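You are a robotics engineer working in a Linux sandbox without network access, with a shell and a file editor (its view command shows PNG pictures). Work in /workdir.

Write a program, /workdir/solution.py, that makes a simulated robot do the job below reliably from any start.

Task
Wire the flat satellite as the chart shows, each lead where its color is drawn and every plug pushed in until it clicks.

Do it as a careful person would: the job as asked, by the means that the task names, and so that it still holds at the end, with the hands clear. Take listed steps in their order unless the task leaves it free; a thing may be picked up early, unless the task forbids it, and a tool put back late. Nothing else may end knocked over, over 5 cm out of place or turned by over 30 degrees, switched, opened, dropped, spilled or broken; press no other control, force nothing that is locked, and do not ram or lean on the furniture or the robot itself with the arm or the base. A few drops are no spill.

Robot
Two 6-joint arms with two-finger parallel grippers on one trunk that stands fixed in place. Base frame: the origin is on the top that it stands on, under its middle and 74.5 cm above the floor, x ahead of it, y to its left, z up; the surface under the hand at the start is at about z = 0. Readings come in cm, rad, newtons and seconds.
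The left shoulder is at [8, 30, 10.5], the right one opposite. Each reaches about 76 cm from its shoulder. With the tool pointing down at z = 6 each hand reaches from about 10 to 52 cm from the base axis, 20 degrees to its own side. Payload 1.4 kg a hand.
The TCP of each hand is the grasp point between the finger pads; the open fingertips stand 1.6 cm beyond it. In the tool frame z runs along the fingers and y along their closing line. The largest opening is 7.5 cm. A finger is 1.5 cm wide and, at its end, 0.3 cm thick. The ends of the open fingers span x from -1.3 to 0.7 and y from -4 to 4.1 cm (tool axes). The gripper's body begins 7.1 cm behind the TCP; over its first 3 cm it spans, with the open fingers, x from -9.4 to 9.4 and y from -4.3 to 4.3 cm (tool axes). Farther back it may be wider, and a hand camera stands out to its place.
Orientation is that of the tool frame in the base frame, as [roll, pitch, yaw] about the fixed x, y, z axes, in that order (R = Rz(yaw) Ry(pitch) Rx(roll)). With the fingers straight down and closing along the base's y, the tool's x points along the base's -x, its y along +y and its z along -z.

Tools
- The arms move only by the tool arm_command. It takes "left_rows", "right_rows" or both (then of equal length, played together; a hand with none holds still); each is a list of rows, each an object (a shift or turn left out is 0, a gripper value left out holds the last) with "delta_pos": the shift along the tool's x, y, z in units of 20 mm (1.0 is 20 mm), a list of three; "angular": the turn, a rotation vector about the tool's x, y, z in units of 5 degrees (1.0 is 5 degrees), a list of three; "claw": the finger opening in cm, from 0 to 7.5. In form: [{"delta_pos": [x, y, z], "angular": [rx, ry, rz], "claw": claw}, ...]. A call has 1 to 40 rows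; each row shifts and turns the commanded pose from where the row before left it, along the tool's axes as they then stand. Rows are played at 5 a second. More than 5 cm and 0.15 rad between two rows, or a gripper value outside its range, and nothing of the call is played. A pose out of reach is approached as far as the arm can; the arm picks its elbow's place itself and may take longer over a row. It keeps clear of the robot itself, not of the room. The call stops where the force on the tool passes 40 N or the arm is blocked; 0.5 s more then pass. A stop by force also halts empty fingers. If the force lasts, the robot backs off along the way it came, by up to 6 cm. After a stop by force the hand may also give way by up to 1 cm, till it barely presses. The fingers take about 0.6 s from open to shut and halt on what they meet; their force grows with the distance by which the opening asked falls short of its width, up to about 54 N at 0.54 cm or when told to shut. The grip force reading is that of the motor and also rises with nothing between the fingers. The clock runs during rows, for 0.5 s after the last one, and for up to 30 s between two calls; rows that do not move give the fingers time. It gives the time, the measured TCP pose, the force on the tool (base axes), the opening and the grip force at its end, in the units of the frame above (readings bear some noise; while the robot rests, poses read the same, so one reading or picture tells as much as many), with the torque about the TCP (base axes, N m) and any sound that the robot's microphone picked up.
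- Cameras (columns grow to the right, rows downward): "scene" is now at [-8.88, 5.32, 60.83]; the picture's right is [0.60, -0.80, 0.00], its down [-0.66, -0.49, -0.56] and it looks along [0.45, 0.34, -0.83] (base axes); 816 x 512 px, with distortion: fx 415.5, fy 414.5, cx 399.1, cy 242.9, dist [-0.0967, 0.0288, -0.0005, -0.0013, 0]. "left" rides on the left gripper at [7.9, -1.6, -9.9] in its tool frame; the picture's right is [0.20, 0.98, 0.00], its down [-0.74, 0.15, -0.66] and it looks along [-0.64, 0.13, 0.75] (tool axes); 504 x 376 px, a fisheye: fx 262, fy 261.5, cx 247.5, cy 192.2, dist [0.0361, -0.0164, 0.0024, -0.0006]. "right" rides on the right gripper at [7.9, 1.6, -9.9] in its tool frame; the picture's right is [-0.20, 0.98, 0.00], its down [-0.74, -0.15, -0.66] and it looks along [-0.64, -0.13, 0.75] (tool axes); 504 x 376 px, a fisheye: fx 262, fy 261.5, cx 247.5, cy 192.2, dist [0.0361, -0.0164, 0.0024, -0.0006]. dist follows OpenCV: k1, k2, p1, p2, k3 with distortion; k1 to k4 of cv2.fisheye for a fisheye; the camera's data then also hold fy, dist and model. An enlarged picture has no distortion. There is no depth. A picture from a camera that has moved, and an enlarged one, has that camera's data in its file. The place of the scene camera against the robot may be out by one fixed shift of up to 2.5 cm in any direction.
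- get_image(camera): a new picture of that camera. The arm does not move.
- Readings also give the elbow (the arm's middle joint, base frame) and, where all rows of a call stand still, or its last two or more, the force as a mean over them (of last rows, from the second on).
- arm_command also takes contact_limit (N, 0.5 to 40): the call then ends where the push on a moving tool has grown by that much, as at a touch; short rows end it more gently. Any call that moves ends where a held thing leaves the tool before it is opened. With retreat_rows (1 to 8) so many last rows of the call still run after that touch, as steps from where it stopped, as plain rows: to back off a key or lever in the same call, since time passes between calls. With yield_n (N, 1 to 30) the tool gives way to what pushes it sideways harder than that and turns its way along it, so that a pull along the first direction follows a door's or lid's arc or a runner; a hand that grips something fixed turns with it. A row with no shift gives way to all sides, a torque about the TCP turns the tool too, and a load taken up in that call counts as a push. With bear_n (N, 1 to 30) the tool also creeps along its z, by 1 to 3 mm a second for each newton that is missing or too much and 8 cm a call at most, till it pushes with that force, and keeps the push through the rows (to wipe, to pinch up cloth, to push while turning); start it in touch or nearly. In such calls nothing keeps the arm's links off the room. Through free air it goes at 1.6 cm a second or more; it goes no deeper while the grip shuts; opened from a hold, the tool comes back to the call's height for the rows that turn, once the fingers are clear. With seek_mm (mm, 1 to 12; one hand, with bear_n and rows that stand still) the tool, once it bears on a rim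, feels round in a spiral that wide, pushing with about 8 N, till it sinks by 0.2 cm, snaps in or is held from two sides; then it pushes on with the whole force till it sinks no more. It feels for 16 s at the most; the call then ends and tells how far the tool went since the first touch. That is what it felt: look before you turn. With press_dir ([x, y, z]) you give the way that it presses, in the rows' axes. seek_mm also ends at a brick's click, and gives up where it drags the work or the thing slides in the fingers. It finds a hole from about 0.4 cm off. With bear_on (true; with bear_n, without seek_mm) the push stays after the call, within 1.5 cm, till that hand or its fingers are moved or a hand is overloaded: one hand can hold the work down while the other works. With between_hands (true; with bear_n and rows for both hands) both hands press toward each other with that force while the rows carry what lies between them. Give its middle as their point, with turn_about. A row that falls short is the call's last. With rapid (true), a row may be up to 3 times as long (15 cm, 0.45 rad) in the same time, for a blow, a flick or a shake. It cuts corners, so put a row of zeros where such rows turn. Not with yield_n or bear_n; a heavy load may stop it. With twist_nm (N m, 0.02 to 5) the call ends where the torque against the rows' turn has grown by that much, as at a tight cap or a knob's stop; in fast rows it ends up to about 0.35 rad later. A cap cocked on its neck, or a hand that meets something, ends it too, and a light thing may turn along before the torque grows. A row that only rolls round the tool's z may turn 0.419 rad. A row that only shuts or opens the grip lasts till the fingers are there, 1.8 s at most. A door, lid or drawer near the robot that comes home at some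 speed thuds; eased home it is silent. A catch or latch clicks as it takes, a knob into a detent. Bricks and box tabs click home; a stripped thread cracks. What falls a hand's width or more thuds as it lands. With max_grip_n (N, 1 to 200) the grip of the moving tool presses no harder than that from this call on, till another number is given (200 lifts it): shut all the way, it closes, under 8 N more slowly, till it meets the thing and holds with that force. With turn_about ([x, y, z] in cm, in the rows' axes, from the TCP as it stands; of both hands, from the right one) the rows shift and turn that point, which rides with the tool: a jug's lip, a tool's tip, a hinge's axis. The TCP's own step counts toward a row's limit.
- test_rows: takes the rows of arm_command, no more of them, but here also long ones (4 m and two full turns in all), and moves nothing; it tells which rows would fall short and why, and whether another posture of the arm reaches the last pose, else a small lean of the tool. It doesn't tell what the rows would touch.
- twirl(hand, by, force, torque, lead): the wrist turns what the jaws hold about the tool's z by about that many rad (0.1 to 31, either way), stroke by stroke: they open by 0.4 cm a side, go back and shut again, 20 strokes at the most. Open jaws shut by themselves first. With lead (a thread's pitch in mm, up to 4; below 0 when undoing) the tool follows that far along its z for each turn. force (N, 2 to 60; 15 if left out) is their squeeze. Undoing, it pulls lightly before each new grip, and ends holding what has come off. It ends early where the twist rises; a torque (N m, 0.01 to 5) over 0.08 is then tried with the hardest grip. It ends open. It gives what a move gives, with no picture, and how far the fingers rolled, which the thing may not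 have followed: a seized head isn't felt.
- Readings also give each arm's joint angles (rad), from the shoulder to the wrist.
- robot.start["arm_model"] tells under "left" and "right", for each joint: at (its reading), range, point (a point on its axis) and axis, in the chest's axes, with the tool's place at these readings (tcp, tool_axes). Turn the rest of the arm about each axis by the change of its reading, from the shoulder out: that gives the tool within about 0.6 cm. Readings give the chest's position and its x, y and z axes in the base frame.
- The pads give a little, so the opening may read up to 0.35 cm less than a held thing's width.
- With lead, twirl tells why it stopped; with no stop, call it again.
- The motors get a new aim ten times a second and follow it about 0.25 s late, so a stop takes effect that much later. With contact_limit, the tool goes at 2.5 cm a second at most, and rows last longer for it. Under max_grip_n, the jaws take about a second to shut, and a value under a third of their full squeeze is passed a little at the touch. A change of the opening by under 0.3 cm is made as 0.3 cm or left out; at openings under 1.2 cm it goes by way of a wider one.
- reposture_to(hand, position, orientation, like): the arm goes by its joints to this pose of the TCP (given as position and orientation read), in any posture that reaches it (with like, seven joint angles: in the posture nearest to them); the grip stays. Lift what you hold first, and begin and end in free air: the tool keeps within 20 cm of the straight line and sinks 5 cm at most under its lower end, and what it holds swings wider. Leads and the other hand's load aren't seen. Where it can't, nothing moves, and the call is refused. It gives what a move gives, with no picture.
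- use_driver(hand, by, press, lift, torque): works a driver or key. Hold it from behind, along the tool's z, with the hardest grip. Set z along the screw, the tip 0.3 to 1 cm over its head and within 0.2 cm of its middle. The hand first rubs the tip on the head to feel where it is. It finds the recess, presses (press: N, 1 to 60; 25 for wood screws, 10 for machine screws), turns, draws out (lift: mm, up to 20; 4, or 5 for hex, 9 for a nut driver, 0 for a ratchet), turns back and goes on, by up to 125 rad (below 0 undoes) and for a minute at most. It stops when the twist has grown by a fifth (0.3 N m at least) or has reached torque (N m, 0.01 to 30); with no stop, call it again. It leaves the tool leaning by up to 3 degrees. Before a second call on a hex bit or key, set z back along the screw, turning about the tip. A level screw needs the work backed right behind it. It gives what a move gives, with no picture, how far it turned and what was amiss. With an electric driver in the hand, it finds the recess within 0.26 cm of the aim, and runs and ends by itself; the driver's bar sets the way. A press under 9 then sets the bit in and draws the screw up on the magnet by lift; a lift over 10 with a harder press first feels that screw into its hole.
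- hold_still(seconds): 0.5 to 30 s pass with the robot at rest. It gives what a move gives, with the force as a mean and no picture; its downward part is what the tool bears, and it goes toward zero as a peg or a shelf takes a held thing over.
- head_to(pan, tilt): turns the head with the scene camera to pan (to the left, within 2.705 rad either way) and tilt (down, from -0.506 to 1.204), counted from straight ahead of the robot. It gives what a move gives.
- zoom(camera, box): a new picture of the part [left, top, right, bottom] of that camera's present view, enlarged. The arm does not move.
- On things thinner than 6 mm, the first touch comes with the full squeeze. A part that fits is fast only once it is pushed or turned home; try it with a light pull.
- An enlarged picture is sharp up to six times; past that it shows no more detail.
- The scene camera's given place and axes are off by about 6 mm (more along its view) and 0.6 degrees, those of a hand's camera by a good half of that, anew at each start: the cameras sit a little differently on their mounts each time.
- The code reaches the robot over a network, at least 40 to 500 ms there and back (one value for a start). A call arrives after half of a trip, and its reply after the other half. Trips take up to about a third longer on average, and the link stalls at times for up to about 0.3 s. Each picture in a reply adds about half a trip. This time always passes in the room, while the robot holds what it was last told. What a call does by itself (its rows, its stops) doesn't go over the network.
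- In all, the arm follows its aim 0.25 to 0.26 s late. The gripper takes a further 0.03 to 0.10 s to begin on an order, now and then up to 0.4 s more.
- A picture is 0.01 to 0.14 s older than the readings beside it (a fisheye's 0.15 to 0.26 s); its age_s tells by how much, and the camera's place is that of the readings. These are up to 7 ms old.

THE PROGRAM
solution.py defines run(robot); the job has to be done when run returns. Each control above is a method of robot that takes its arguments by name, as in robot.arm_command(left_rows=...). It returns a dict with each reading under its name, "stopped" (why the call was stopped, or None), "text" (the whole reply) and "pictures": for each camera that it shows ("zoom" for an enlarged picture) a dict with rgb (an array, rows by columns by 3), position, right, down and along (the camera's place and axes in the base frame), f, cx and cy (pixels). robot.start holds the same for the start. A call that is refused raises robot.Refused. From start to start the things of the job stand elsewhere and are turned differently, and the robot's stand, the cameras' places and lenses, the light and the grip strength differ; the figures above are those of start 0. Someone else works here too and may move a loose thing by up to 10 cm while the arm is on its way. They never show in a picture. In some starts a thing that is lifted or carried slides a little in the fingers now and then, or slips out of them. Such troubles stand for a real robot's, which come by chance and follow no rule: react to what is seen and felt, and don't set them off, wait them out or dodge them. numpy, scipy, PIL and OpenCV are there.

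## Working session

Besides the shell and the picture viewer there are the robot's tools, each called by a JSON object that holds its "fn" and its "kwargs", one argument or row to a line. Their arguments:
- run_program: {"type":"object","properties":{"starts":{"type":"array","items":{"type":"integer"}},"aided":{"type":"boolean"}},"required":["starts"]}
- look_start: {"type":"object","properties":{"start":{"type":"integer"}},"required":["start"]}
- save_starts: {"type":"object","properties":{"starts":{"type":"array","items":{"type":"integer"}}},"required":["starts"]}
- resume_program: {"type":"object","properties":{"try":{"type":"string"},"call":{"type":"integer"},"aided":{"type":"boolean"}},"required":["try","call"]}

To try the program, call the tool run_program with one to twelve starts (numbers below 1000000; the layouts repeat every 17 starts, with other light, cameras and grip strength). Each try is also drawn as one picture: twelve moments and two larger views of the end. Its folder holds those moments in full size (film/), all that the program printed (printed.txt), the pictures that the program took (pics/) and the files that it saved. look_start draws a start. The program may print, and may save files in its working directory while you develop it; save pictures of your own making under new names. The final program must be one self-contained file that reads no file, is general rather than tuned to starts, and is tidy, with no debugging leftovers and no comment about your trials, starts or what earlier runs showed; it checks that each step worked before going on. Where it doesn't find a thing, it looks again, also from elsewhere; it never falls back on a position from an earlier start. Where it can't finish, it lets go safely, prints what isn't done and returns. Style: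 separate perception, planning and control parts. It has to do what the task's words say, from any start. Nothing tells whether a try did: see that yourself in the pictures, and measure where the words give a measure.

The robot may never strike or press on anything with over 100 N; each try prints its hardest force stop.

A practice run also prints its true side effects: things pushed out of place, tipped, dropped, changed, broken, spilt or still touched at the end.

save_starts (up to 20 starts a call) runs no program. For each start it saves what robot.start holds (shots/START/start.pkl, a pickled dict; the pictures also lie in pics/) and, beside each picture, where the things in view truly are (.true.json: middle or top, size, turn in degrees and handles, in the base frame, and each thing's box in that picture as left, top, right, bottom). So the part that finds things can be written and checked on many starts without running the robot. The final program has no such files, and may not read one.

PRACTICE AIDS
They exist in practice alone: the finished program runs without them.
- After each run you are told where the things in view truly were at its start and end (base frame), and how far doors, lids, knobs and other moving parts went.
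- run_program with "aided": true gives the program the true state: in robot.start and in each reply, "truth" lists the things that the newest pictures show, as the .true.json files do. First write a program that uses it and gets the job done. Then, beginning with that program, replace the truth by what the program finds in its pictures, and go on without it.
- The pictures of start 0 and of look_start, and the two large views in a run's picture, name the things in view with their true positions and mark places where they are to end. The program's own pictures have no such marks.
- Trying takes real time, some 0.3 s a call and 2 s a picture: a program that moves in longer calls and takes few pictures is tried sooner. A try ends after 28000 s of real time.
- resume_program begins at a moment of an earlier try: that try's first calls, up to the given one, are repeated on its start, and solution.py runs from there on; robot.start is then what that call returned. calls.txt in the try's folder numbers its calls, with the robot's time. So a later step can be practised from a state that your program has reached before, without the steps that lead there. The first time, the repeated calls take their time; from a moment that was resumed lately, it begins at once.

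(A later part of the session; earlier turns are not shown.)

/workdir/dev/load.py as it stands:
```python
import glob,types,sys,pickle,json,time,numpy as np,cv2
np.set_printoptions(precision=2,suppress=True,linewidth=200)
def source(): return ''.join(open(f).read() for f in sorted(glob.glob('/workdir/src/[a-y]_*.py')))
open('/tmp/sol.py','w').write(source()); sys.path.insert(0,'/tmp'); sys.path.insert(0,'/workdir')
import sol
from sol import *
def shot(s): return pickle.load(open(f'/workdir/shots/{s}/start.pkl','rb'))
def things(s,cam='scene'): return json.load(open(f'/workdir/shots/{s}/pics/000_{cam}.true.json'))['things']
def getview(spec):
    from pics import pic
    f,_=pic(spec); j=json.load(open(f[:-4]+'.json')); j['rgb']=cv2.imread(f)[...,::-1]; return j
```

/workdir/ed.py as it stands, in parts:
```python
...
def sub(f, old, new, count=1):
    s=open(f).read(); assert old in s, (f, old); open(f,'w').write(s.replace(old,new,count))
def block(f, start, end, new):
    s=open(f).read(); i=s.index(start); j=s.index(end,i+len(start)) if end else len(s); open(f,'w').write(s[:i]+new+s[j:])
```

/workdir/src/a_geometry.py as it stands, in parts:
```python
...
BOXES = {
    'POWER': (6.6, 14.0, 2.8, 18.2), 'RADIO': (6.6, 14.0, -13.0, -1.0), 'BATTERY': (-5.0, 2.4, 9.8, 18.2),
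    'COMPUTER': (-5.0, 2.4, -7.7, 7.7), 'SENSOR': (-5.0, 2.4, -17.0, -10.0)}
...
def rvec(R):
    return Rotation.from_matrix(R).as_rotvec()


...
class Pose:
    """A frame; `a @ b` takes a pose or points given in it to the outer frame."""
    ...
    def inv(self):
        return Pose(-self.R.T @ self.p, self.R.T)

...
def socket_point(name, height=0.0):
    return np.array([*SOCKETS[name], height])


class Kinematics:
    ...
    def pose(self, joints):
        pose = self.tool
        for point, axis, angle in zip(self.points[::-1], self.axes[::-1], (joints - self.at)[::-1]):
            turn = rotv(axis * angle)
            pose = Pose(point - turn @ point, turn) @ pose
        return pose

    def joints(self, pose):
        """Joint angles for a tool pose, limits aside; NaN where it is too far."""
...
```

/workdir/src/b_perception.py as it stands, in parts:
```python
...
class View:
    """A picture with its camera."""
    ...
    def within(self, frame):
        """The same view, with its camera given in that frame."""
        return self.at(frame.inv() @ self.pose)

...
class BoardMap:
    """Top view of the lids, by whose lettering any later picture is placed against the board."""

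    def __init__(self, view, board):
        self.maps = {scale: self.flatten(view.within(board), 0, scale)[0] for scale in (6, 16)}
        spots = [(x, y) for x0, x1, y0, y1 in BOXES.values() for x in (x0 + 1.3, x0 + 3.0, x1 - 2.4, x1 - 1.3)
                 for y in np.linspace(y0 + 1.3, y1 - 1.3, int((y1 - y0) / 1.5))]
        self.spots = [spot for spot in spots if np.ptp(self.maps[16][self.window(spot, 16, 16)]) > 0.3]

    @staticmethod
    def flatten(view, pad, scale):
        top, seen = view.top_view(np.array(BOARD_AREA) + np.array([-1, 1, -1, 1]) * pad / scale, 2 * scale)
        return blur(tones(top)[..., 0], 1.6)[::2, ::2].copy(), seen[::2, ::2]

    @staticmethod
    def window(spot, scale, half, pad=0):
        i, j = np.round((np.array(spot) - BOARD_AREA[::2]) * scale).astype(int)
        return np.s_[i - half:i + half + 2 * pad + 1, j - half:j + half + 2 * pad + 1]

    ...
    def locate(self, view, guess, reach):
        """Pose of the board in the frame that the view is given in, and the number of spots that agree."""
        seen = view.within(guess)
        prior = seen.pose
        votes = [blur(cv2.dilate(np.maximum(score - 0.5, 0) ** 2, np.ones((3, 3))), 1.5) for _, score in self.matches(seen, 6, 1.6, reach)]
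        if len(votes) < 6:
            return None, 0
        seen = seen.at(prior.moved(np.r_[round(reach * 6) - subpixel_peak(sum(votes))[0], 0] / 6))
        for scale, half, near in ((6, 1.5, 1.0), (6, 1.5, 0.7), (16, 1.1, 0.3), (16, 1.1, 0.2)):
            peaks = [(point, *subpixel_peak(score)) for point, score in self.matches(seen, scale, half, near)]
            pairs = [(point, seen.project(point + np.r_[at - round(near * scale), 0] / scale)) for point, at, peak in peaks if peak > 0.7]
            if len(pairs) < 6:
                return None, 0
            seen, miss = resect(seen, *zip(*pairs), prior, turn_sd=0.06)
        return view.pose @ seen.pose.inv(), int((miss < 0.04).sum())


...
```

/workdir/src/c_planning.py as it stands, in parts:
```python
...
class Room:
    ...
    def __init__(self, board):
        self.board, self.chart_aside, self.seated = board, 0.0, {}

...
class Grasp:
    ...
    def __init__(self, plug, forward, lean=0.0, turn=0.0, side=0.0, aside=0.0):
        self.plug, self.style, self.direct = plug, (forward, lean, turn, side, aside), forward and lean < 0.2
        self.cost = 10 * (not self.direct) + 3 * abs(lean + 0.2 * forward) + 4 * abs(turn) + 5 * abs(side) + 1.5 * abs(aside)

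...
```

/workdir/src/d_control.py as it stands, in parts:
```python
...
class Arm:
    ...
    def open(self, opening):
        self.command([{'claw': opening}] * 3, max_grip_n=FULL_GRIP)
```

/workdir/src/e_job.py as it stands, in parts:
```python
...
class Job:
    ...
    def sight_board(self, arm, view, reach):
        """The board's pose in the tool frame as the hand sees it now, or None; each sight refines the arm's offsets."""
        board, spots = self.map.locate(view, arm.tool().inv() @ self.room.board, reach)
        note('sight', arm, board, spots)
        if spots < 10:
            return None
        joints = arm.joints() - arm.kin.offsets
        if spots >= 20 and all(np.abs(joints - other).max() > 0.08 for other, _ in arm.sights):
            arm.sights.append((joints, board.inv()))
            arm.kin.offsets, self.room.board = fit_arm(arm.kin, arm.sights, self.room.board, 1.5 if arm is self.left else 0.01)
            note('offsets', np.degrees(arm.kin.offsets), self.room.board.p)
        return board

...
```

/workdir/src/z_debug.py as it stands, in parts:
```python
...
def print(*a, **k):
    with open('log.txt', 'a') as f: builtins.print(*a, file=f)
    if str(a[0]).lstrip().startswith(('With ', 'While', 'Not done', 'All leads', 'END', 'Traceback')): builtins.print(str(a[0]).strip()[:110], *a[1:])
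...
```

View /workdir/v/a.png

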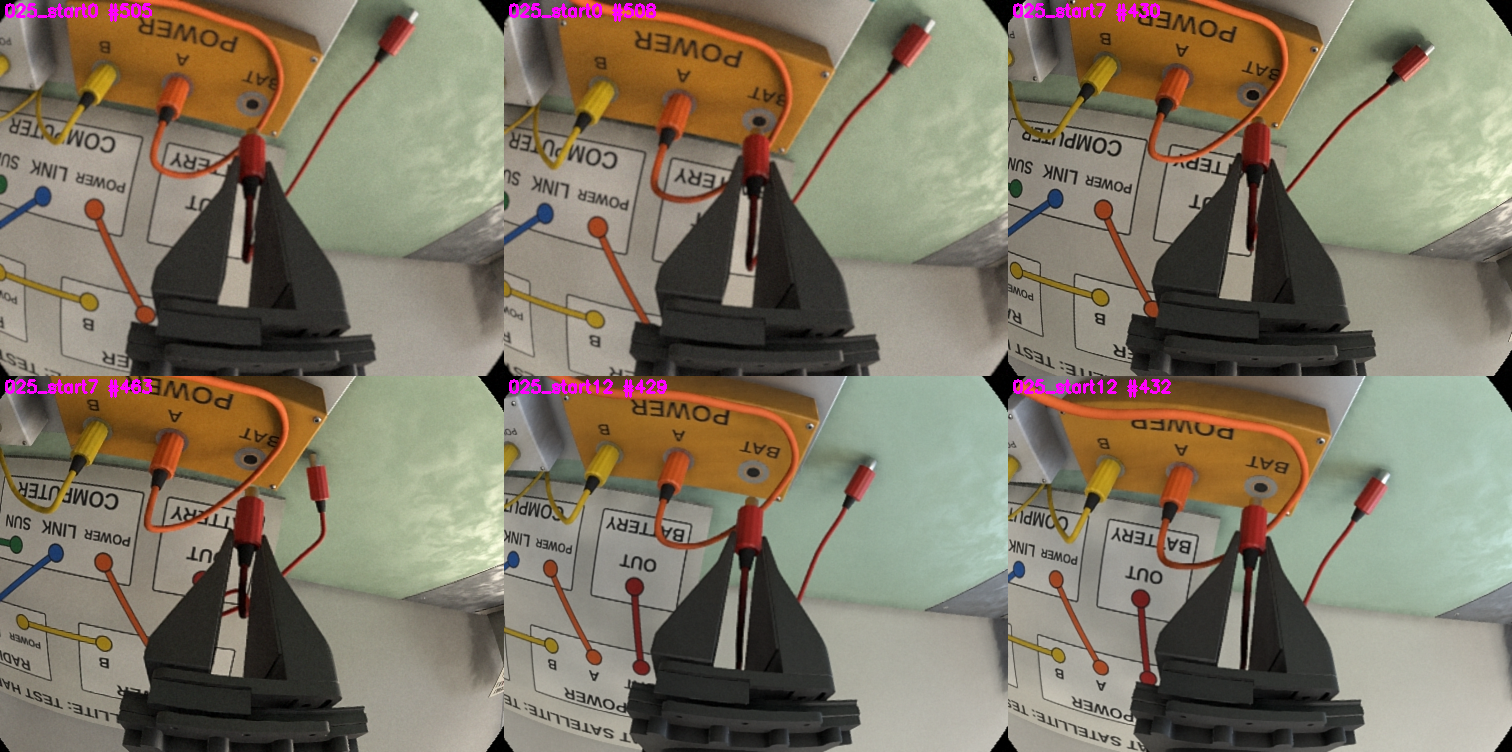

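```bash
cd /workdir && cat > dev/ck.py <<'E'
from load import *
import re
class FakeLink:
    readings={}
def _unpack(o, link):
    if isinstance(o, tuple) and o and isinstance(o[0], str) and o[0] == '@link': return link
    if isinstance(o, tuple) and o and isinstance(o[0], str) and o[0] == '@obj':
        x = object.__new__(getattr(sol,o[1])); x.__dict__.update(_unpack(o[2], link)); return x
    if isinstance(o, dict): return {k: _unpack(v, link) for k, v in o.items()}
    if isinstance(o, (list, tuple)): return type(o)(_unpack(v, link) for v in o)
    return o
def job_at(run,call):
    cks=[int(f.split('/ck')[1][:-4]) for f in glob.glob(f'/workdir/runs/{run}/ck*.pkl')]
    c=max(k for k in cks if k<=call)
    state,_,old=pickle.load(open(f'/workdir/runs/{run}/ck{c}.pkl','rb')); link=FakeLink(); link.readings=old
    return _unpack(state,link)
def hand_view(job,run,call):
    arm=job.left; v=View(getview(f'{run}:{call}')); read=v.pose@arm.camera.pose.inv()
    tool=arm.kin.pose(arm.kin.joints(read)+arm.kin.offsets)
    return v.within(read@Pose(arm.mount)),tool
E
cat > dev/sock.py <<'E'
from ck import *
# all socket sights: rerun locate; consistency between the first and second sight
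rows=[]
for d in sorted(glob.glob('/workdir/runs/'+sys.argv[1])):
    run=d.split('/')[-1]; L=open(d+'/log.txt').read().split('\n')
    for i,l in enumerate(L):
        m=re.search(r'#\d+ yaw ([A-Z ]+) -?\d',l)
        if not m or not re.search(sys.argv[2],m[1]): continue
        calls=[]
        for l2 in L[i+1:i+8]:
            k=re.search(r'#(\d+) sight (\d+)',l2)
            if k: calls.append((int(k[1]),int(k[2])))
            if 'With' in l2 or 'aim' in l2: break
        if not calls: continue
        job=job_at(run,calls[0][0])
        if hasattr(sol.BoardMap,'respot'): job.map.respot()
        res=[]
        for c,n in calls[:2]:
            v,tool=hand_view(job,run,c); t=time.time()
            b,s=job.map.locate(v,tool.inv()@job.room.board,1.5)
            res.append((n,s,None if b is None else tool@b@socket_point(m[1])-job.room.board@socket_point(m[1]),time.time()-t))
        print(run,calls[0][0],m[1],*[f'{n}->{s} {p}' for n,s,p,t in res],'diff',res[1][2]-res[0][2] if len(res)>1 and res[0][2] is not None and res[1][2] is not None else None,'%.2f'%res[0][3])
E
cd dev && python3 sock.py '025_*' 'BAT$'; cd ..; cat runs/025_start*/log.txt | grep -A1 " yaw [A-Z]" | grep -v '^--' | paste - - | awk '{k=$4" "$5; for(i=1;i<=NF;i++) if($i=="sight") v=$(i+1); a[k]=a[k]" "v} END{for(k in a) print k":"a[k]}'
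```

```text
025_start0 505 POWER BAT 11->11 [-0.06  0.1  -0.2 ] 0->0 None diff None 0.44
025_start0 539 POWER BAT 13->13 [-0.21  0.1  -0.27] 0->0 None diff None 0.35
025_start12 429 POWER BAT 17->17 [ 0.03 -0.05 -0.05] 9->9 [ 0.12  0.04 -0.17] diff [ 0.09  0.09 -0.13] 0.34
025_start12 463 POWER BAT 16->15 [ 0.02 -0.04 -0.06] 15->15 [-0.01  0.01 -0.05] diff [-0.03  0.04  0.01] 0.35
025_start13 452 POWER BAT 11->11 [ 0.18 -0.05 -0.19] 11->11 [ 0.07  0.04 -0.02] diff [-0.11  0.09  0.17] 0.34
025_start13 499 POWER BAT 13->13 [ 0.21 -0.09 -0.21] 0->0 None diff None 0.34
025_start13 531 POWER BAT 13->13 [ 0.19 -0.07 -0.19] 11->11 [ 0.12 -0.03 -0.12] diff [-0.06  0.04  0.06] 0.33
025_start14 532 POWER BAT 13->13 [-0.    0.06 -0.17] 12->12 [-0.    0.1  -0.17] diff [0.   0.04 0.01] 0.39
025_start14 574 POWER BAT 12->12 [ 0.    0.07 -0.17] 11->11 [ 0.    0.11 -0.17] diff [0.   0.04 0.  ] 0.34
025_start16 464 POWER BAT 15->15 [ 0.   -0.01 -0.07] 13->13 [ 0.03  0.03 -0.1 ] diff [ 0.03  0.04 -0.04] 0.34
025_start3 627 POWER BAT 10->10 [ 0.08  0.07 -0.16] 20->20 [ 0.02  0.05 -0.05] diff [-0.07 -0.02  0.11] 0.40
025_start4 561 POWER BAT 19->19 [-0.06  0.04 -0.24] 17->17 [-0.07  0.07 -0.24] diff [-0.01  0.03 -0.01] 0.33
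025_start6 564 POWER BAT 14->14 [ 0.04 -0.   -0.18] 15->15 [ 0.03  0.05 -0.2 ] diff [-0.01  0.05 -0.02] 0.34
025_start7 430 POWER BAT 9->9 [-0.05 -0.   -0.21] diff None 0.35
025_start7 463 POWER BAT 0->0 None diff None 0.05
025_start7 543 POWER BAT 13->13 [-0.12 -0.02 -0.23] 0->0 None diff None 0.37
025_start8 508 POWER BAT 17->17 [ 0.03  0.01 -0.21] 16->16 [-0.01  0.06 -0.22] diff [-0.04  0.05 -0.01] 0.37
025_start9 480 POWER BAT 19->19 [ 0.07  0.02 -0.05] 15->15 [ 0.05  0.07 -0.07] diff [-0.02  0.05 -0.01] 0.35
SENSOR OUT: 29 38 37 31 33 32 41 29 31 40 38 38
RADIO POWER: 41 40 37 38 37 39 40 38 38 39 37 41 37
BATTERY OUT: 39 36 23
COMPUTER LINK: 72 82 80 76 74 72 76 81 87 81 69 76 77
COMPUTER POWER: 52 55 60 53 54 60 30 60 66 62 46
RADIO LINK: 24 27 25 21 24 23 26 20 23 25 28 20
POWER BAT: 11 13 17 16 11 13 13 13 12 15 10 19 14 9 0 13 17 19
POWER A: 31 30 32 24 32 29 31 28 31 32 31 29
COMPUTER SUN: 35 42 37 33 38 45 37 40 37 45 41 43 45
POWER B: 52 53 50 52 51 51 52 39 54 55 55 51 55 56
```

```bash
cd /workdir && cp -r src src_025 && python3 - <<'E'
from ed import *
block(B,"    def __init__(self, view, board):\n        self.maps","    @staticmethod\n    def flatten",'''    def __init__(self, view, board):
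        self.maps = {scale: self.flatten(view.within(board), 0, scale)[0] for scale in (6, 16)}
        self.respot()

    def respot(self):
        spots = [(x, y) for x0, x1, y0, y1 in BOXES.values() for x in np.linspace(x0 + 1.0, x1 - 1.0, 7)
                 for y in np.linspace(y0 + 1.0, y1 - 1.0, int((y1 - y0) / 0.9))]
        self.spots = [spot for spot in spots if np.ptp(self.maps[16][self.window(spot, 16, 8)]) > 0.3]

''')
sub(B,"for scale, half, near in ((6, 1.5, 1.0), (6, 1.5, 0.7), (16, 1.1, 0.3), (16, 1.1, 0.2)):","for scale, half, near in ((6, 1.3, 1.0), (6, 1.0, 0.7), (16, 0.8, 0.3), (16, 0.8, 0.2)):")
E
cat ed.py; cd dev && python3 sock.py '025_*' 'BAT$'
```

```text
A='/workdir/src/a_geometry.py'; B='/workdir/src/b_perception.py'; C='/workdir/src/c_planning.py'; D='/workdir/src/d_control.py'; E='/workdir/src/e_job.py'; Z='/workdir/src/z_debug.py'
def sub(f, old, new, count=1):
    s=open(f).read(); assert old in s, (f, old); open(f,'w').write(s.replace(old,new,count))
def block(f, start, end, new):
    s=open(f).read(); i=s.index(start); j=s.index(end,i+len(start)) if end else len(s); open(f,'w').write(s[:i]+new+s[j:])
025_start0 505 POWER BAT 11->31 [-0.06  0.09 -0.19] 0->29 [-0.08  0.11 -0.19] diff [-0.02  0.02  0.01] 0.46
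025_start0 539 POWER BAT 13->35 [-0.23  0.11 -0.18] 0->31 [-0.24  0.12 -0.17] diff [-0.01  0.01  0.01] 0.39
025_start12 429 POWER BAT 17->37 [ 0.03 -0.05 -0.04] 9->31 [ 0.01  0.01 -0.05] diff [-0.02  0.06 -0.01] 0.39
025_start12 463 POWER BAT 16->37 [ 0.02 -0.04 -0.04] 15->36 [-0.02  0.   -0.01] diff [-0.04  0.04  0.02] 0.38
025_start13 452 POWER BAT 11->29 [ 0.11 -0.02 -0.1 ] 11->24 [ 0.06  0.03 -0.  ] diff [-0.05  0.06  0.1 ] 0.39
025_start13 499 POWER BAT 13->28 [ 0.12 -0.04 -0.06] 0->23 [0.05 0.03 0.03] diff [-0.06  0.07  0.09] 0.38
025_start13 531 POWER BAT 13->29 [ 0.11 -0.03 -0.07] 11->30 [ 0.11 -0.02 -0.07] diff [-0.    0.01  0.  ] 0.38
025_start14 532 POWER BAT 13->32 [-0.    0.05 -0.16] 12->30 [-0.01  0.1  -0.16] diff [-0.01  0.05  0.  ] 0.40
025_start14 574 POWER BAT 12->32 [ 0.    0.06 -0.16] 11->31 [ 0.    0.11 -0.17] diff [ 0.    0.05 -0.01] 0.43
025_start16 464 POWER BAT 15->34 [ 0.01 -0.01 -0.08] 13->32 [ 0.02  0.03 -0.1 ] diff [ 0.02  0.05 -0.02] 0.38
025_start3 627 POWER BAT 10->33 [ 0.02  0.05 -0.08] 20->36 [ 0.01  0.04 -0.04] diff [-0.01 -0.    0.04] 0.38
025_start4 561 POWER BAT 19->40 [-0.06  0.04 -0.24] 17->37 [-0.07  0.07 -0.24] diff [-0.01  0.03 -0.  ] 0.46
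025_start6 564 POWER BAT 14->33 [ 0.04 -0.   -0.18] 15->33 [ 0.03  0.05 -0.18] diff [-0.01  0.05 -0.  ] 0.40
025_start7 430 POWER BAT 9->27 [-0.05 -0.   -0.23] diff None 0.40
025_start7 463 POWER BAT 0->23 [-0.03 -0.03 -0.2 ] diff None 0.39
025_start7 543 POWER BAT 13->31 [-0.12 -0.03 -0.24] 0->26 [-0.15  0.   -0.22] diff [-0.04  0.03  0.02] 0.39
025_start8 508 POWER BAT 17->40 [ 0.01  0.02 -0.19] 16->38 [-0.03  0.07 -0.18] diff [-0.04  0.06  0.  ] 0.39
025_start9 480 POWER BAT 19->40 [ 0.06  0.02 -0.03] 15->37 [ 0.03  0.07 -0.02] diff [-0.03  0.05  0.  ] 0.42
```

```bash
cd /workdir && cat > dev/sock2.py <<'E'
from ck import *
out=[]
for run in sys.argv[1:]:
    L=open(f'/workdir/runs/{run}/log.txt').read().split('\n'); last=None
    for l in L:
        k=re.search(r'#(\d+) sight (\d+)',l)
        if not k or int(k[1])<15: continue
        c,n=int(k[1]),int(k[2]); job=job_at(run,c); job.map.respot()
        try: v,tool=hand_view(job,run,c)
        except Exception as e: continue
        b,s=job.map.locate(v,tool.inv()@job.room.board,2.5)
        G=job.room.board
        e=None if b is None else ((tool@b)@(G.inv()@tool.p)-tool.p, np.degrees(rvec((tool@b).R@G.R.T)))
        out.append((n,s,e,run,c))
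for n,s,e,run,c in sorted(out,key=lambda r:r[1]):
    if s and (s<45 or np.linalg.norm(e[0])>0.6 or np.linalg.norm(e[1])>1.5) or (n>=10 and not s): print(run,c,n,'->',s,*(e or ()))
print(np.median([s/n for n,s,*_ in out if n>15]))
E
cd dev && python3 sock2.py 025_start7 025_start15 025_start13 | cut -c1-120
```

```text
025_start15 314 32 -> 8 [-1.05 -3.38  1.35] [-3.81 -4.17 -3.38]
025_start15 310 45 -> 12 [-0.43  0.82  1.64] [1.56 3.02 0.97]
025_start13 131 8 -> 13 [ 0.11 -0.21  0.39] [-0.62  0.3   0.24]
025_start13 138 11 -> 16 [-0.03 -0.17  0.45] [-1.01  0.1  -0.22]
025_start15 33 9 -> 19 [-0.25  0.49  0.18] [ 0.23  0.8  -0.16]
025_start13 469 0 -> 22 [ 0.07  0.17 -0.01] [0.42 0.41 0.17]
025_start7 463 0 -> 23 [ 0.   -0.03 -0.2 ] [ 0.05  0.26 -0.28]
025_start13 502 0 -> 23 [ 0.09 -0.01  0.04] [ 0.48  0.42 -0.14]
025_start13 455 11 -> 24 [ 0.08  0.01 -0.  ] [ 0.2   0.21 -0.13]
025_start7 247 13 -> 25 [-0.1   0.04 -0.04] [ 0.31  0.94 -0.4 ]
025_start13 124 14 -> 25 [ 0.   -0.11  0.3 ] [-0.74  0.1  -0.07]
025_start7 546 0 -> 26 [-0.07 -0.01 -0.22] [ 0.2   0.91 -0.14]
025_start7 430 9 -> 27 [ 0.01 -0.02 -0.22] [ 0.11  0.51 -0.24]
025_start15 312 42 -> 27 [-0.46  1.07  0.79] [ 0.88 -3.93 -0.93]
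025_start13 543 0 -> 28 [ 0.05  0.22 -0.04] [0.32 0.53 0.07]
025_start15 226 17 -> 29 [-0.18  0.03  0.54] [-0.49  0.68  0.01]
025_start13 452 11 -> 29 [ 0.15 -0.   -0.1 ] [-0.15  0.29 -0.31]
025_start13 499 13 -> 29 [ 0.14 -0.04 -0.06] [-0.03  0.22 -0.25]
025_start13 531 13 -> 29 [ 0.14 -0.02 -0.07] [-0.08  0.27 -0.23]
025_start7 101 14 -> 30 [0.16 0.15 0.34] [-0.89  0.26  0.19]
025_start7 523 0 -> 30 [-0.19 -0.01  0.  ] [ 0.53  0.1  -0.34]
025_start15 224 12 -> 30 [-0.    0.13  0.52] [-1.05  0.77 -0.44]
025_start15 372 11 -> 30 [-0.09 -0.18 -0.08] [ 0.18  0.28 -0.1 ]
025_start15 460 14 -> 30 [-0.17 -0.01  0.03] [-0.04  0.59 -0.27]
025_start13 534 11 -> 30 [ 0.14 -0.01 -0.07] [-0.09  0.31 -0.33]
025_start7 543 13 -> 31 [-0.02 -0.04 -0.24] [ 0.12  0.8  -0.25]
025_start7 331 14 -> 32 [0.03 0.11 0.15] [-0.85  0.22 -0.14]
025_start15 397 11 -> 32 [-0.23  0.06  0.1 ] [ 0.23  0.39 -0.03]
025_start13 389 10 -> 34 [-0.27  0.08  0.25] [-0.4   0.87 -0.11]
025_start7 60 12 -> 36 [-0.19  0.1  -0.08] [ 0.56  0.35 -0.26]
025_start7 501 9 -> 37 [ 0.03  0.34 -0.07] [0.37 0.62 0.05]
025_start15 481 14 -> 37 [-0.16 -0.05  0.04] [-0.01  0.47 -0.28]
025_start15 264 18 -> 38 [0.15 0.12 0.12] [-0.22  0.1   0.26]
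025_start13 431 11 -> 38 [-0.15  0.01  0.04] [ 0.26  0.72 -0.35]
025_start13 512 16 -> 39 [-0.18  0.05  0.12] [ 0.6   0.66 -0.18]
025_start7 438 10 -> 40 [ 0.09  0.28 -0.05] [0.26 0.53 0.01]
025_start15 64 22 -> 40 [-0.15 -0.05  0.1 ] [0.16 0.29 0.  ]
025_start15 90 21 -> 40 [-0.18  0.    0.07] [0.15 0.17 0.14]
025_start13 143 14 -> 40 [ 0.08 -0.05  0.31] [-0.75  0.23  0.18]
025_start7 291 14 -> 41 [-0.29  0.05 -0.  ] [ 0.54  0.77 -0.36]
025_start7 472 10 -> 41 [ 0.08  0.29 -0.07] [0.22 0.44 0.  ]
025_start7 521 10 -> 42 [ 0.05  0.32 -0.17] [ 0.23  0.27 -0.  ]
025_start13 328 21 -> 42 [-0.14  0.01  0.27] [-0.79  0.57  0.09]
025_start15 268 22 -> 44 [0.1  0.   0.13] [-0.22 -0.06  0.14]
025_start15 306 48 -> 100 [-0.67  1.15  0.82] [ 3.41 -1.99 -0.78]
025_start15 308 41 -> 105 [-0.3   0.78  0.98] [ 3.15 -2.28 -1.09]
025_start15 304 69 -> 140 [-0.59  1.14  0.73] [ 3.23 -2.59 -0.68]
2.1463414634146343
```

```bash
cd /workdir && for s in 3 13; do echo "#### $s"; grep -n -B5 -A2 "out of reach" runs/025_start$s/log.txt | cut -c1-220 | head -36; done; for s in 4 14; do echo "#### $s"; grep -n -B5 -A2 "fell short" runs/025_start$s/log.txt | cut -c1-420 | head -20; done
```

```text
#### 3
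347-697s #418 head sees green [36.69 -9.76  0.46] yaw -179 s0.61 TRUE [36.4, -10.3, 0.8] yaw -179 tilt 90; [35.8  -5.35  0.46] yaw 179 s0.49 TRUE [35.6, -5.9, 0.8] yaw -182 tilt 90; 
348-697s #418 grasp left (True, 0, 0, 0, 0) [35.8  -5.35  0.46]
349-704s #420 sight 24 [-0.12 -0.06  0.36] [-0.75  0.26 -0.17]
350-704s #420 offsets [ 0.01 -0.3   0.03  0.04 -0.15 -0.14] [33.49 19.44  3.6 ]
351-704s #420 hand sees green [ 36.81 -10.8    0.15] yaw -179 s0.60 TRUE [36.4, -10.3, 0.8] yaw -179 tilt 90; [35.76 -6.11  0.43] yaw 178 s0.49 TRUE [35.6, -5.9, 0.8] yaw -182 tilt 90; 
352:With the green lead: a pose is out of reach.
353-706s #421 ========= green ['COMPUTER SUN', 'SENSOR OUT'] real 2169
354-706s #421 resync [ 0.04 -2.02  2.88 -1.56 -0.16  0.03]
355-713s #425 head sees green [36.71 -9.75  0.43] yaw -179 s0.60 TRUE [36.4, -10.3, 0.8] yaw -179 tilt 90; [35.86 -5.34  0.39] yaw 179 s0.47 TRUE [35.6, -5.9, 0.8] yaw -182 tilt 90; 
356-713s #425 grasp left (True, -0.2, 0, -0.18, 0) [35.86 -5.34  0.39]
357-720s #427 sight 22 [-0.2  -0.12  0.36] [-0.74  0.22 -0.17]
358-720s #427 offsets [-0.   -0.28  0.02  0.04 -0.13 -0.15] [33.49 19.45  3.6 ]
359-720s #427 hand sees green [ 36.35 -10.83   0.54] yaw -180 s0.55 TRUE [36.4, -10.3, 0.8] yaw -179 tilt 90; [35.51 -6.27  0.44] yaw 178 s0.50 TRUE [35.6, -5.9, 0.8] yaw -182 tilt 90; 
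360:With the green lead: a pose is out of reach.
361-722s #428 ========= green ['COMPUTER SUN', 'SENSOR OUT'] real 2199
362-729s #432 head sees green [36.73 -9.76  0.38] yaw -179 s0.59 TRUE [36.4, -10.3, 0.8] yaw -179 tilt 90; [35.83 -5.33  0.42] yaw 179 s0.46 TRUE [35.6, -5.9, 0.8] yaw -182 tilt 90; 
363-729s #432 grasp left (True, 0, 0, -0.18, 0) [36.73 -9.76  0.38]
364-736s #434 sight 10 [-0.12 -0.12  0.42] [-0.77  0.34 -0.18]
365-736s #434 hand sees green [ 36.73 -10.7    0.22] yaw -179 s0.55 TRUE [36.4, -10.3, 0.8] yaw -179 tilt 90; [35.78 -6.05  0.3 ] yaw 178 s0.49 TRUE [35.6, -5.9, 0.8] yaw -182 tilt 90; 
366:With the green lead: a pose is out of reach.
367-738s #435 ========= green ['COMPUTER SUN', 'SENSOR OUT'] real 2226
368-746s #439 head sees green [36.69 -9.75  0.44] yaw -179 s0.63 TRUE [36.4, -10.3, 0.8] yaw -179 tilt 90; [35.83 -5.34  0.43] yaw 179 s0.52 TRUE [35.6, -5.9, 0.8] yaw -182 tilt 90; 
369-746s #439 grasp left (True, -0.1, 0.33, 0, 0) [35.83 -5.34  0.43]
370-753s #441 sight 20 [-0.13 -0.17  0.39] [-0.59  0.3  -0.26]
371-753s #441 offsets [-0.01 -0.25  0.01  0.04 -0.1  -0.15] [33.49 19.46  3.6 ]
372-753s #441 hand sees green [ 36.55 -10.72   0.38] yaw -179 s0.56 TRUE [36.4, -10.3, 0.8] yaw -179 tilt 90; [35.62 -6.12  0.58] yaw 178 s0.48 TRUE [35.6, -5.9, 0.8] yaw -182 tilt 90; 
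373:With the green lead: a pose is out of reach.
374-755s #442 ========= green ['COMPUTER SUN', 'SENSOR OUT'] real 2257
375-762s #446 head sees green [36.65 -9.76  0.49] yaw -179 s0.62 TRUE [36.4, -10.3, 0.8] yaw -179 tilt 90; [35.82 -5.33  0.44] yaw 179 s0.48 TRUE [35.6, -5.9, 0.8] yaw -182 tilt 90; 
#### 13
99-240s #118 ========= blue ['RADIO LINK', 'COMPUTER LINK'] real 715
100-246s #122 head sees blue [35.36 -6.    0.53] yaw 175 s0.64 TRUE [36.1, -5.9, 0.8] yaw -186 tilt 90; [ 34.95 -10.18   0.58] yaw 174 s0.63 TRUE [35.7, -10.1, 0.8] yaw -186 tilt 90; 
101-246s #122 grasp left (True, 0, 0, 0, 0) [35.36 -6.    0.53]
102-255s #124 sight 14 [-0.   -0.13  0.26] [-0.56  0.13 -0.03]
103-255s #124 hand sees blue [ 35.51 -10.21   0.3 ] yaw 175 s0.63 TRUE [35.7, -10.1, 0.8] yaw -186 tilt 90; [35.7  -5.83  0.69] yaw 174 s0.61 TRUE [36.1, -5.9, 0.8] yaw -186 tilt 90; 
104:With the blue lead: a pose is out of reach.
105-258s #125 ========= blue ['RADIO LINK', 'COMPUTER LINK'] real 747
106-266s #129 head sees blue [35.3  -6.01  0.57] yaw 174 s0.64 TRUE [36.1, -5.9, 0.8] yaw -186 tilt 90; [ 34.91 -10.19   0.59] yaw 174 s0.63 TRUE [35.7, -10.1, 0.8] yaw -186 tilt 90; 
107-266s #129 grasp left (True, 0.15, 0, 0, 0) [ 34.91 -10.19   0.59]
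108-274s #131 sight 8 [ 0.07 -0.04  0.18] [-0.35 -0.3  -0.07]
109-274s #131 hand sees blue [35.4  -9.97  0.8 ] yaw 174 s0.60 TRUE [35.7, -10.1, 0.8] yaw -186 tilt 90; [35.88 -5.7   0.68] yaw 174 s0.56 TRUE [36.1, -5.9, 0.8] yaw -186 tilt 90; 
110:With the blue lead: a pose is out of reach.
111-277s #132 ========= blue ['RADIO LINK', 'COMPUTER LINK'] real 782
112-286s #136 head sees blue [ 34.92 -10.19   0.59] yaw 174 s0.64 TRUE [35.7, -10.1, 0.8] yaw -186 tilt 90; [35.33 -6.01  0.54] yaw 175 s0.63 TRUE [36.1, -5.9, 0.8] yaw -186 tilt 90; 
113-286s #136 grasp left (True, -0.1, 0.17, -0.18, 0) [ 34.92 -10.19   0.59]
114-295s #138 sight 11 [-0.12  0.04  0.09] [-0.47 -0.44 -0.75]
115-295s #138 hand sees blue [35.7  -5.87  0.67] yaw 174 s0.61 TRUE [36.1, -5.9, 0.8] yaw -186 tilt 90; [ 35.29 -10.12   0.69] yaw 174 s0.61 TRUE [35.7, -10.1, 0.8] yaw -186 tilt 90; 
116:With the blue lead: a pose is out of reach.
117-298s #139 ========= blue ['RADIO LINK', 'COMPUTER LINK'] real 816
118-301s #141 sight 28 [ 0.01 -0.07  0.14] [-0.24  0.11  0.01]
#### 4
93-187s #112 ========= blue ['RADIO LINK', 'COMPUTER LINK'] real 667
94-190s #114 sight 11 [ 0.16 -0.01  0.69] [-1.33  0.86  0.01]
95-190s #114 hand sees blue [  3.15 -14.64   1.04] yaw -167 s0.54 TRUE [4.7, -13.8, 0.8] yaw -168 tilt 90; [  2.27 -10.34   1.05] yaw -168 s0.53 TRUE [3.8, -9.7, 0.8] yaw -168 tilt 90; 
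96-190s #114 grasp left (True, -0.2, 0, 0, 0) [  3.15 -14.64   1.04]
97-   #115 ["left hand out of reach, approached as far as the arm can: row 19 (row 19: the arm would meet the robot's body; short by 1.0 cm and 0.0 rad)"]
98:With the blue lead: the left arm fell short.
99-197s #116 ========= blue ['RADIO LINK', 'COMPUTER LINK'] real 682
100-201s #118 sight 9 [ 0.15 -0.05  0.43] [-1.35  0.2   0.17]
#### 14
177-384s #225 grasp left (True, -0.2, 0, 0, 0) [11.61 40.3   0.74]
178-389s #227 sight 23 [-0.29  0.08 -0.06] [ 0.49  0.78 -0.17]
179-389s #227 offsets [-0.07 -0.36  0.35  0.4   0.2  -2.17] [23.21 19.68  3.6 ]
180-389s #227 hand sees orange [11.46 40.15  0.44] yaw 157 s0.55 TRUE [12.0, 39.8, 0.8] yaw -203 tilt 90; [13.09 44.04  0.54] yaw 158 s0.54 TRUE [13.6, 43.7, 0.8] yaw -203 tilt 90; [18.29 43.12  0.57] yaw -128 s0.19 TRUE [13.6, 43.7, 0.8] yaw -203 tilt 90; 
181-   #228 ["left hand out of reach, approached as far as the arm can: row 1 (row 1: the arm would meet the robot's body; short by 0.9 cm and 0.0 rad)"]
182:With the orange lead: the left arm fell short.
183-393s #229 ========= orange ['POWER A', 'COMPUTER POWER'] real 1291
184-397s #231 sight 28 [-0.05  0.14  0.01] [0.7  1.   0.12]
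```

```bash
cd /workdir && python3 - <<'E'
from ed import *
sub(B,'''        self.respot()

    def respot(self):
''','')
sub(E,"        if spots < 10:\n            return None","        if spots < 16:\n            return None")
sub(E,"if spots >= 20 and","if spots >= 45 and")
sub(E,"        if spots < 10:\n            raise","        if spots < 16:\n            raise")
E
grep -c . /dev/null; for s in 0 3 4 6 7 8 9 12 13 14 15 16; do echo "#### $s"; grep -E "^With|RAISED|stopped|inspect|heard|missed|come out|While" runs/025_start$s/log.txt | cut -c1-150 | sed 's/the plug does not turn upright in this grip/shallow/; s/With the //' | tr '\n' '|' ; echo; done
```

```text
0
#### 0
   RAISED #38 yellow plug [20.3, 38.1, 5.1]|100s #54 missed  TRUE [35.1, 25.0, 5.9] yaw -173 tilt 2|yellow lead: shallow.|blue lead: shallow.|blue lead: the fingers missed the plug.|blue lead: shallow.|blue lead: shallow.|   RAISED #450 green plug [19.7, 2.0, 4.9]|870s #467 missed  TRUE [23.1, 14.5, 5.9] yaw -144 tilt 3|   RAISED #501 red plug [24.2, 38.1, 5.1]|red lead: the lids are not plain to see.|red lead: the lids are not plain to see.|red lead: the red plug is not under the fingers.|red lead: shallow.|
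#### 3
88s #54 missed  TRUE [44.8, 24.9, 5.9] yaw -174 tilt 1|107s #65 missed  TRUE [45.1, 24.9, 5.9] yaw -174 tilt 3|125s #76 missed  TRUE [45.1, 25.0, 5.9] yaw -174 tilt 3|145s #87 missed  TRUE [45.2, 25.0, 5.9] yaw -174 tilt 7|166s #102 missed  TRUE [44.9, 24.8, 5.9] yaw -154 tilt 1|185s #113 missed  TRUE [45.1, 24.9, 5.9] yaw -154 tilt 4|   RAISED #160 yellow plug [34.1, 38.2, 5.0]|285s #178 missed  TRUE [44.7, 15.3, 5.9] yaw -229 tilt 1|398s #239 missed  TRUE [44.4, 9.6, 5.9] yaw -196 tilt 2|   RAISED #321 orange plug [34.1, 38.3, 5.2]|563s #340 missed  TRUE [44.8, 29.9, 5.9] yaw -168 tilt 1|orange lead: shallow.|green lead: a pose is out of reach.|green lead: a pose is out of reach.|green lead: a pose is out of reach.|green lead: a pose is out of reach.|green lead: shallow.|   RAISED #488 green plug [29.8, 2.0, 5.0]|865s #509 missed  TRUE [33.1, 6.0, 5.9] yaw -195 tilt 1|green lead: the fingers missed the plug.|   RAISED #622 red plug [34.0, 38.3, 4.9]|1074s #641 missed  TRUE [44.7, 34.8, 5.9] yaw -180 tilt 1|
#### 4
93s #56 missed  TRUE [30.2, 24.9, 5.9] yaw -173 tilt 0|blue lead: the left arm fell short.|blue lead: shallow.|382s #232 missed  TRUE [18.6, 19.6, 5.9] yaw -116 tilt 1|474s #291 missed  TRUE [29.7, 29.9, 5.9] yaw -161 tilt 1|orange lead: shallow.|591s #363 missed  TRUE [18.3, 24.3, 5.9] yaw -137 tilt 2|733s #452 missed  TRUE [17.6, 15.1, 5.4] yaw -188 tilt 93|747s #462 missed  TRUE [17.5, 15.0, 5.5] yaw -188 tilt 93|762s #473 missed  TRUE [17.6, 15.0, 5.6] yaw -188 tilt 93|776s #483 missed  TRUE [17.6, 14.7, 5.7] yaw -188 tilt 93|green lead: shallow.|
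#### 6
yellow lead: the yellow plug is not where it was seen.|yellow lead: the yellow plug is not where it was seen.|   RAISED #93 yellow plug [35.0, 25.0, 5.2]|   heard pop|192s #114 missed  TRUE [35.1, 25.0, 5.9] yaw -173 tilt 1|   RAISED #124 yellow plug [35.0, 25.0, 5.4]|   #165 ['stopped in row 5 (left hand): the force on the tool passed its limit at 40 N (the readings are from after the stop); the commanded pose is n|yellow lead: the left arm stopped in row 5 (left hand): the force on the tool passed its limit at 40 N (the readings are from after the stop)|   heard pop|   #189 ['stopped in row 5 (left hand): the held thing left the tool; the commanded pose is now the measured one']|yellow lead: the left arm stopped in row 5 (left hand): the held thing left the tool; the commanded pose is now the measured one.|   RAISED #226 yellow plug [35.0, 15.3, 5.3]|   RAISED #255 blue plug [19.6, 1.7, 4.6]|blue lead: shallow.|   RAISED #318 blue plug [19.9, 1.8, 4.8]|green lead: shallow.|
#### 7
372s #186 missed  TRUE [23.5, 19.5, 5.3] yaw -130 tilt 3|392s #197 missed  TRUE [24.4, 19.4, 5.9] yaw -131 tilt 1|   RAISED #206 blue plug [23.4, 19.5, 5.4]|418s #210 missed  TRUE [23.4, 19.5, 5.3] yaw -131 tilt 0|446s #224 missed  TRUE [24.5, 19.5, 5.9] yaw -131 tilt 2|   RAISED #239 blue plug [23.4, 19.5, 5.4]|red lead: the lids are not plain to see.|red lead: the lids are not plain to see.|red lead: shallow.|red lead: shallow.|red lead: the lids are not plain to see.|
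#### 8
blue lead: shallow.|   RAISED #318 orange plug [34.1, 38.3, 4.9]|722s #378 missed  TRUE [33.5, 5.9, 5.9] yaw -194 tilt 1|819s #430 missed  TRUE [32.8, 14.5, 5.9] yaw -131 tilt 4|839s #441 missed  TRUE [33.5, 14.4, 5.9] yaw -131 tilt 4|859s #452 missed  TRUE [33.5, 14.4, 5.9] yaw -131 tilt 3|882s #464 missed  TRUE [33.6, 14.4, 5.9] yaw -131 tilt 6|
#### 9
yellow lead: the plug is not plain to see in the fingers.|203s #113 missed  TRUE [35.0, 15.3, 5.5] yaw -15 tilt 1|222s #124 missed  TRUE [35.5, 15.2, 5.9] yaw -15 tilt 1|246s #136 missed  TRUE [35.3, 15.2, 5.9] yaw -14 tilt 12|357s #195 missed  TRUE [34.8, 9.6, 5.9] yaw -179 tilt 0|orange lead: shallow.|   RAISED #331 orange plug [20.1, 38.5, 5.1]|   #402 ['stopped in row 1 (left hand): the force on the tool passed its limit at 40 N (the readings are from after the stop); the commanded pose is n|green lead: the left arm stopped in row 1 (left hand): the force on the tool passed its limit at 40 N (the readings are from after the stop);|green lead: the fingers missed the plug.|   RAISED #476 red plug [24.0, 38.2, 5.0]|   RAISED #513 red plug [24.1, 38.4, 4.9]|960s #539 inspect {'POWER B': np.float64(0.01), 'RADIO POWER': np.float64(0.03), 'RADIO LINK': np.float64(0.03), 'COMPUTER LINK': np.float64(0.04), 'P|
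#### 12
189s #98 missed  TRUE [35.1, 15.1, 5.9] yaw -228 tilt 1|   RAISED #183 blue plug [19.6, 1.8, 4.9]|orange lead: the fingers missed the plug.|red lead: the lids are not plain to see.|1010s #520 inspect {'POWER B': np.float64(0.05), 'RADIO POWER': np.float64(0.0), 'RADIO LINK': np.float64(0.07), 'COMPUTER LINK': np.float64(0.05), 'P|
#### 13
121s #60 missed  TRUE [40.1, 25.0, 5.9] yaw -173 tilt 1|blue lead: a pose is out of reach.|blue lead: a pose is out of reach.|blue lead: a pose is out of reach.|green lead: shallow.|red lead: the lids are not plain to see.|   RAISED #494 red plug [25.1, 38.3, 5.0]|red lead: the lids are not plain to see.|   RAISED #526 red plug [28.9, 38.4, 5.0]|   RAISED #527 red plug [29.0, 38.2, 5.1]|red lead: the lids are not plain to see.|
#### 14
239s #141 missed  TRUE [34.7, 9.6, 5.9] yaw -179 tilt 2|blue lead: the fingers missed the plug.|orange lead: the left arm fell short.|469s #274 missed  TRUE [34.7, 29.9, 5.9] yaw -169 tilt 2|orange lead: shallow.|   RAISED #325 orange plug [20.2, 38.2, 5.1]|643s #382 missed  TRUE [23.1, 6.1, 5.9] yaw -204 tilt 2|   #406 ['stopped in row 4 (left hand): the force on the tool passed its limit at 43 N (the readings are from after the stop); the commanded pose is n|green lead: the left arm stopped in row 4 (left hand): the force on the tool passed its limit at 43 N (the readings are from after the stop);|green lead: the green plug is not where it was seen.|   RAISED #429 green plug [23.4, 6.0, 5.0]|   RAISED #430 green plug [23.4, 6.0, 5.1]|   heard pop|   RAISED #452 green plug [23.4, 6.0, 5.4]|854s #494 missed  TRUE [23.1, 14.5, 5.9] yaw 69 tilt 3|red lead: the lids are not plain to see.|
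#### 15
yellow lead: shallow.|yellow lead: shallow.|   RAISED #114 yellow plug [42.0, 38.2, 5.0]|269s #134 missed  TRUE [44.7, 24.8, 5.9] yaw -83 tilt 0|374s #185 missed  TRUE [44.7, 15.2, 5.9] yaw -45 tilt 2|397s #196 missed  TRUE [45.1, 15.2, 5.9] yaw -45 tilt 3|427s #209 missed  TRUE [45.1, 15.2, 5.9] yaw -44 tilt 6|   RAISED #247 blue plug [29.7, 2.0, 5.1]|542s #265 missed  TRUE [44.6, 9.5, 5.9] yaw -173 tilt 3|blue lead: shallow.|orange lead: shallow.|   RAISED #418 orange plug [30.2, 38.2, 5.1]|orange lead: shallow.|orange lead: shallow.|orange lead: shallow.|
#### 16
blue lead: shallow.|orange lead: shallow.|745s #355 missed  TRUE [28.1, 6.0, 5.9] yaw -199 tilt 1|green lead: shallow.|   RAISED #422 green plug [24.9, 1.9, 4.9]|   RAISED #481 red plug [40.0, 35.0, 5.1]|   RAISED #504 red plug [28.9, 38.3, 5.1]|1099s #528 inspect {'POWER B': np.float64(0.0), 'RADIO POWER': np.float64(0.05), 'RADIO LINK': np.float64(0.05), 'COMPUTER LINK': np.float64(-0.02), '|
```

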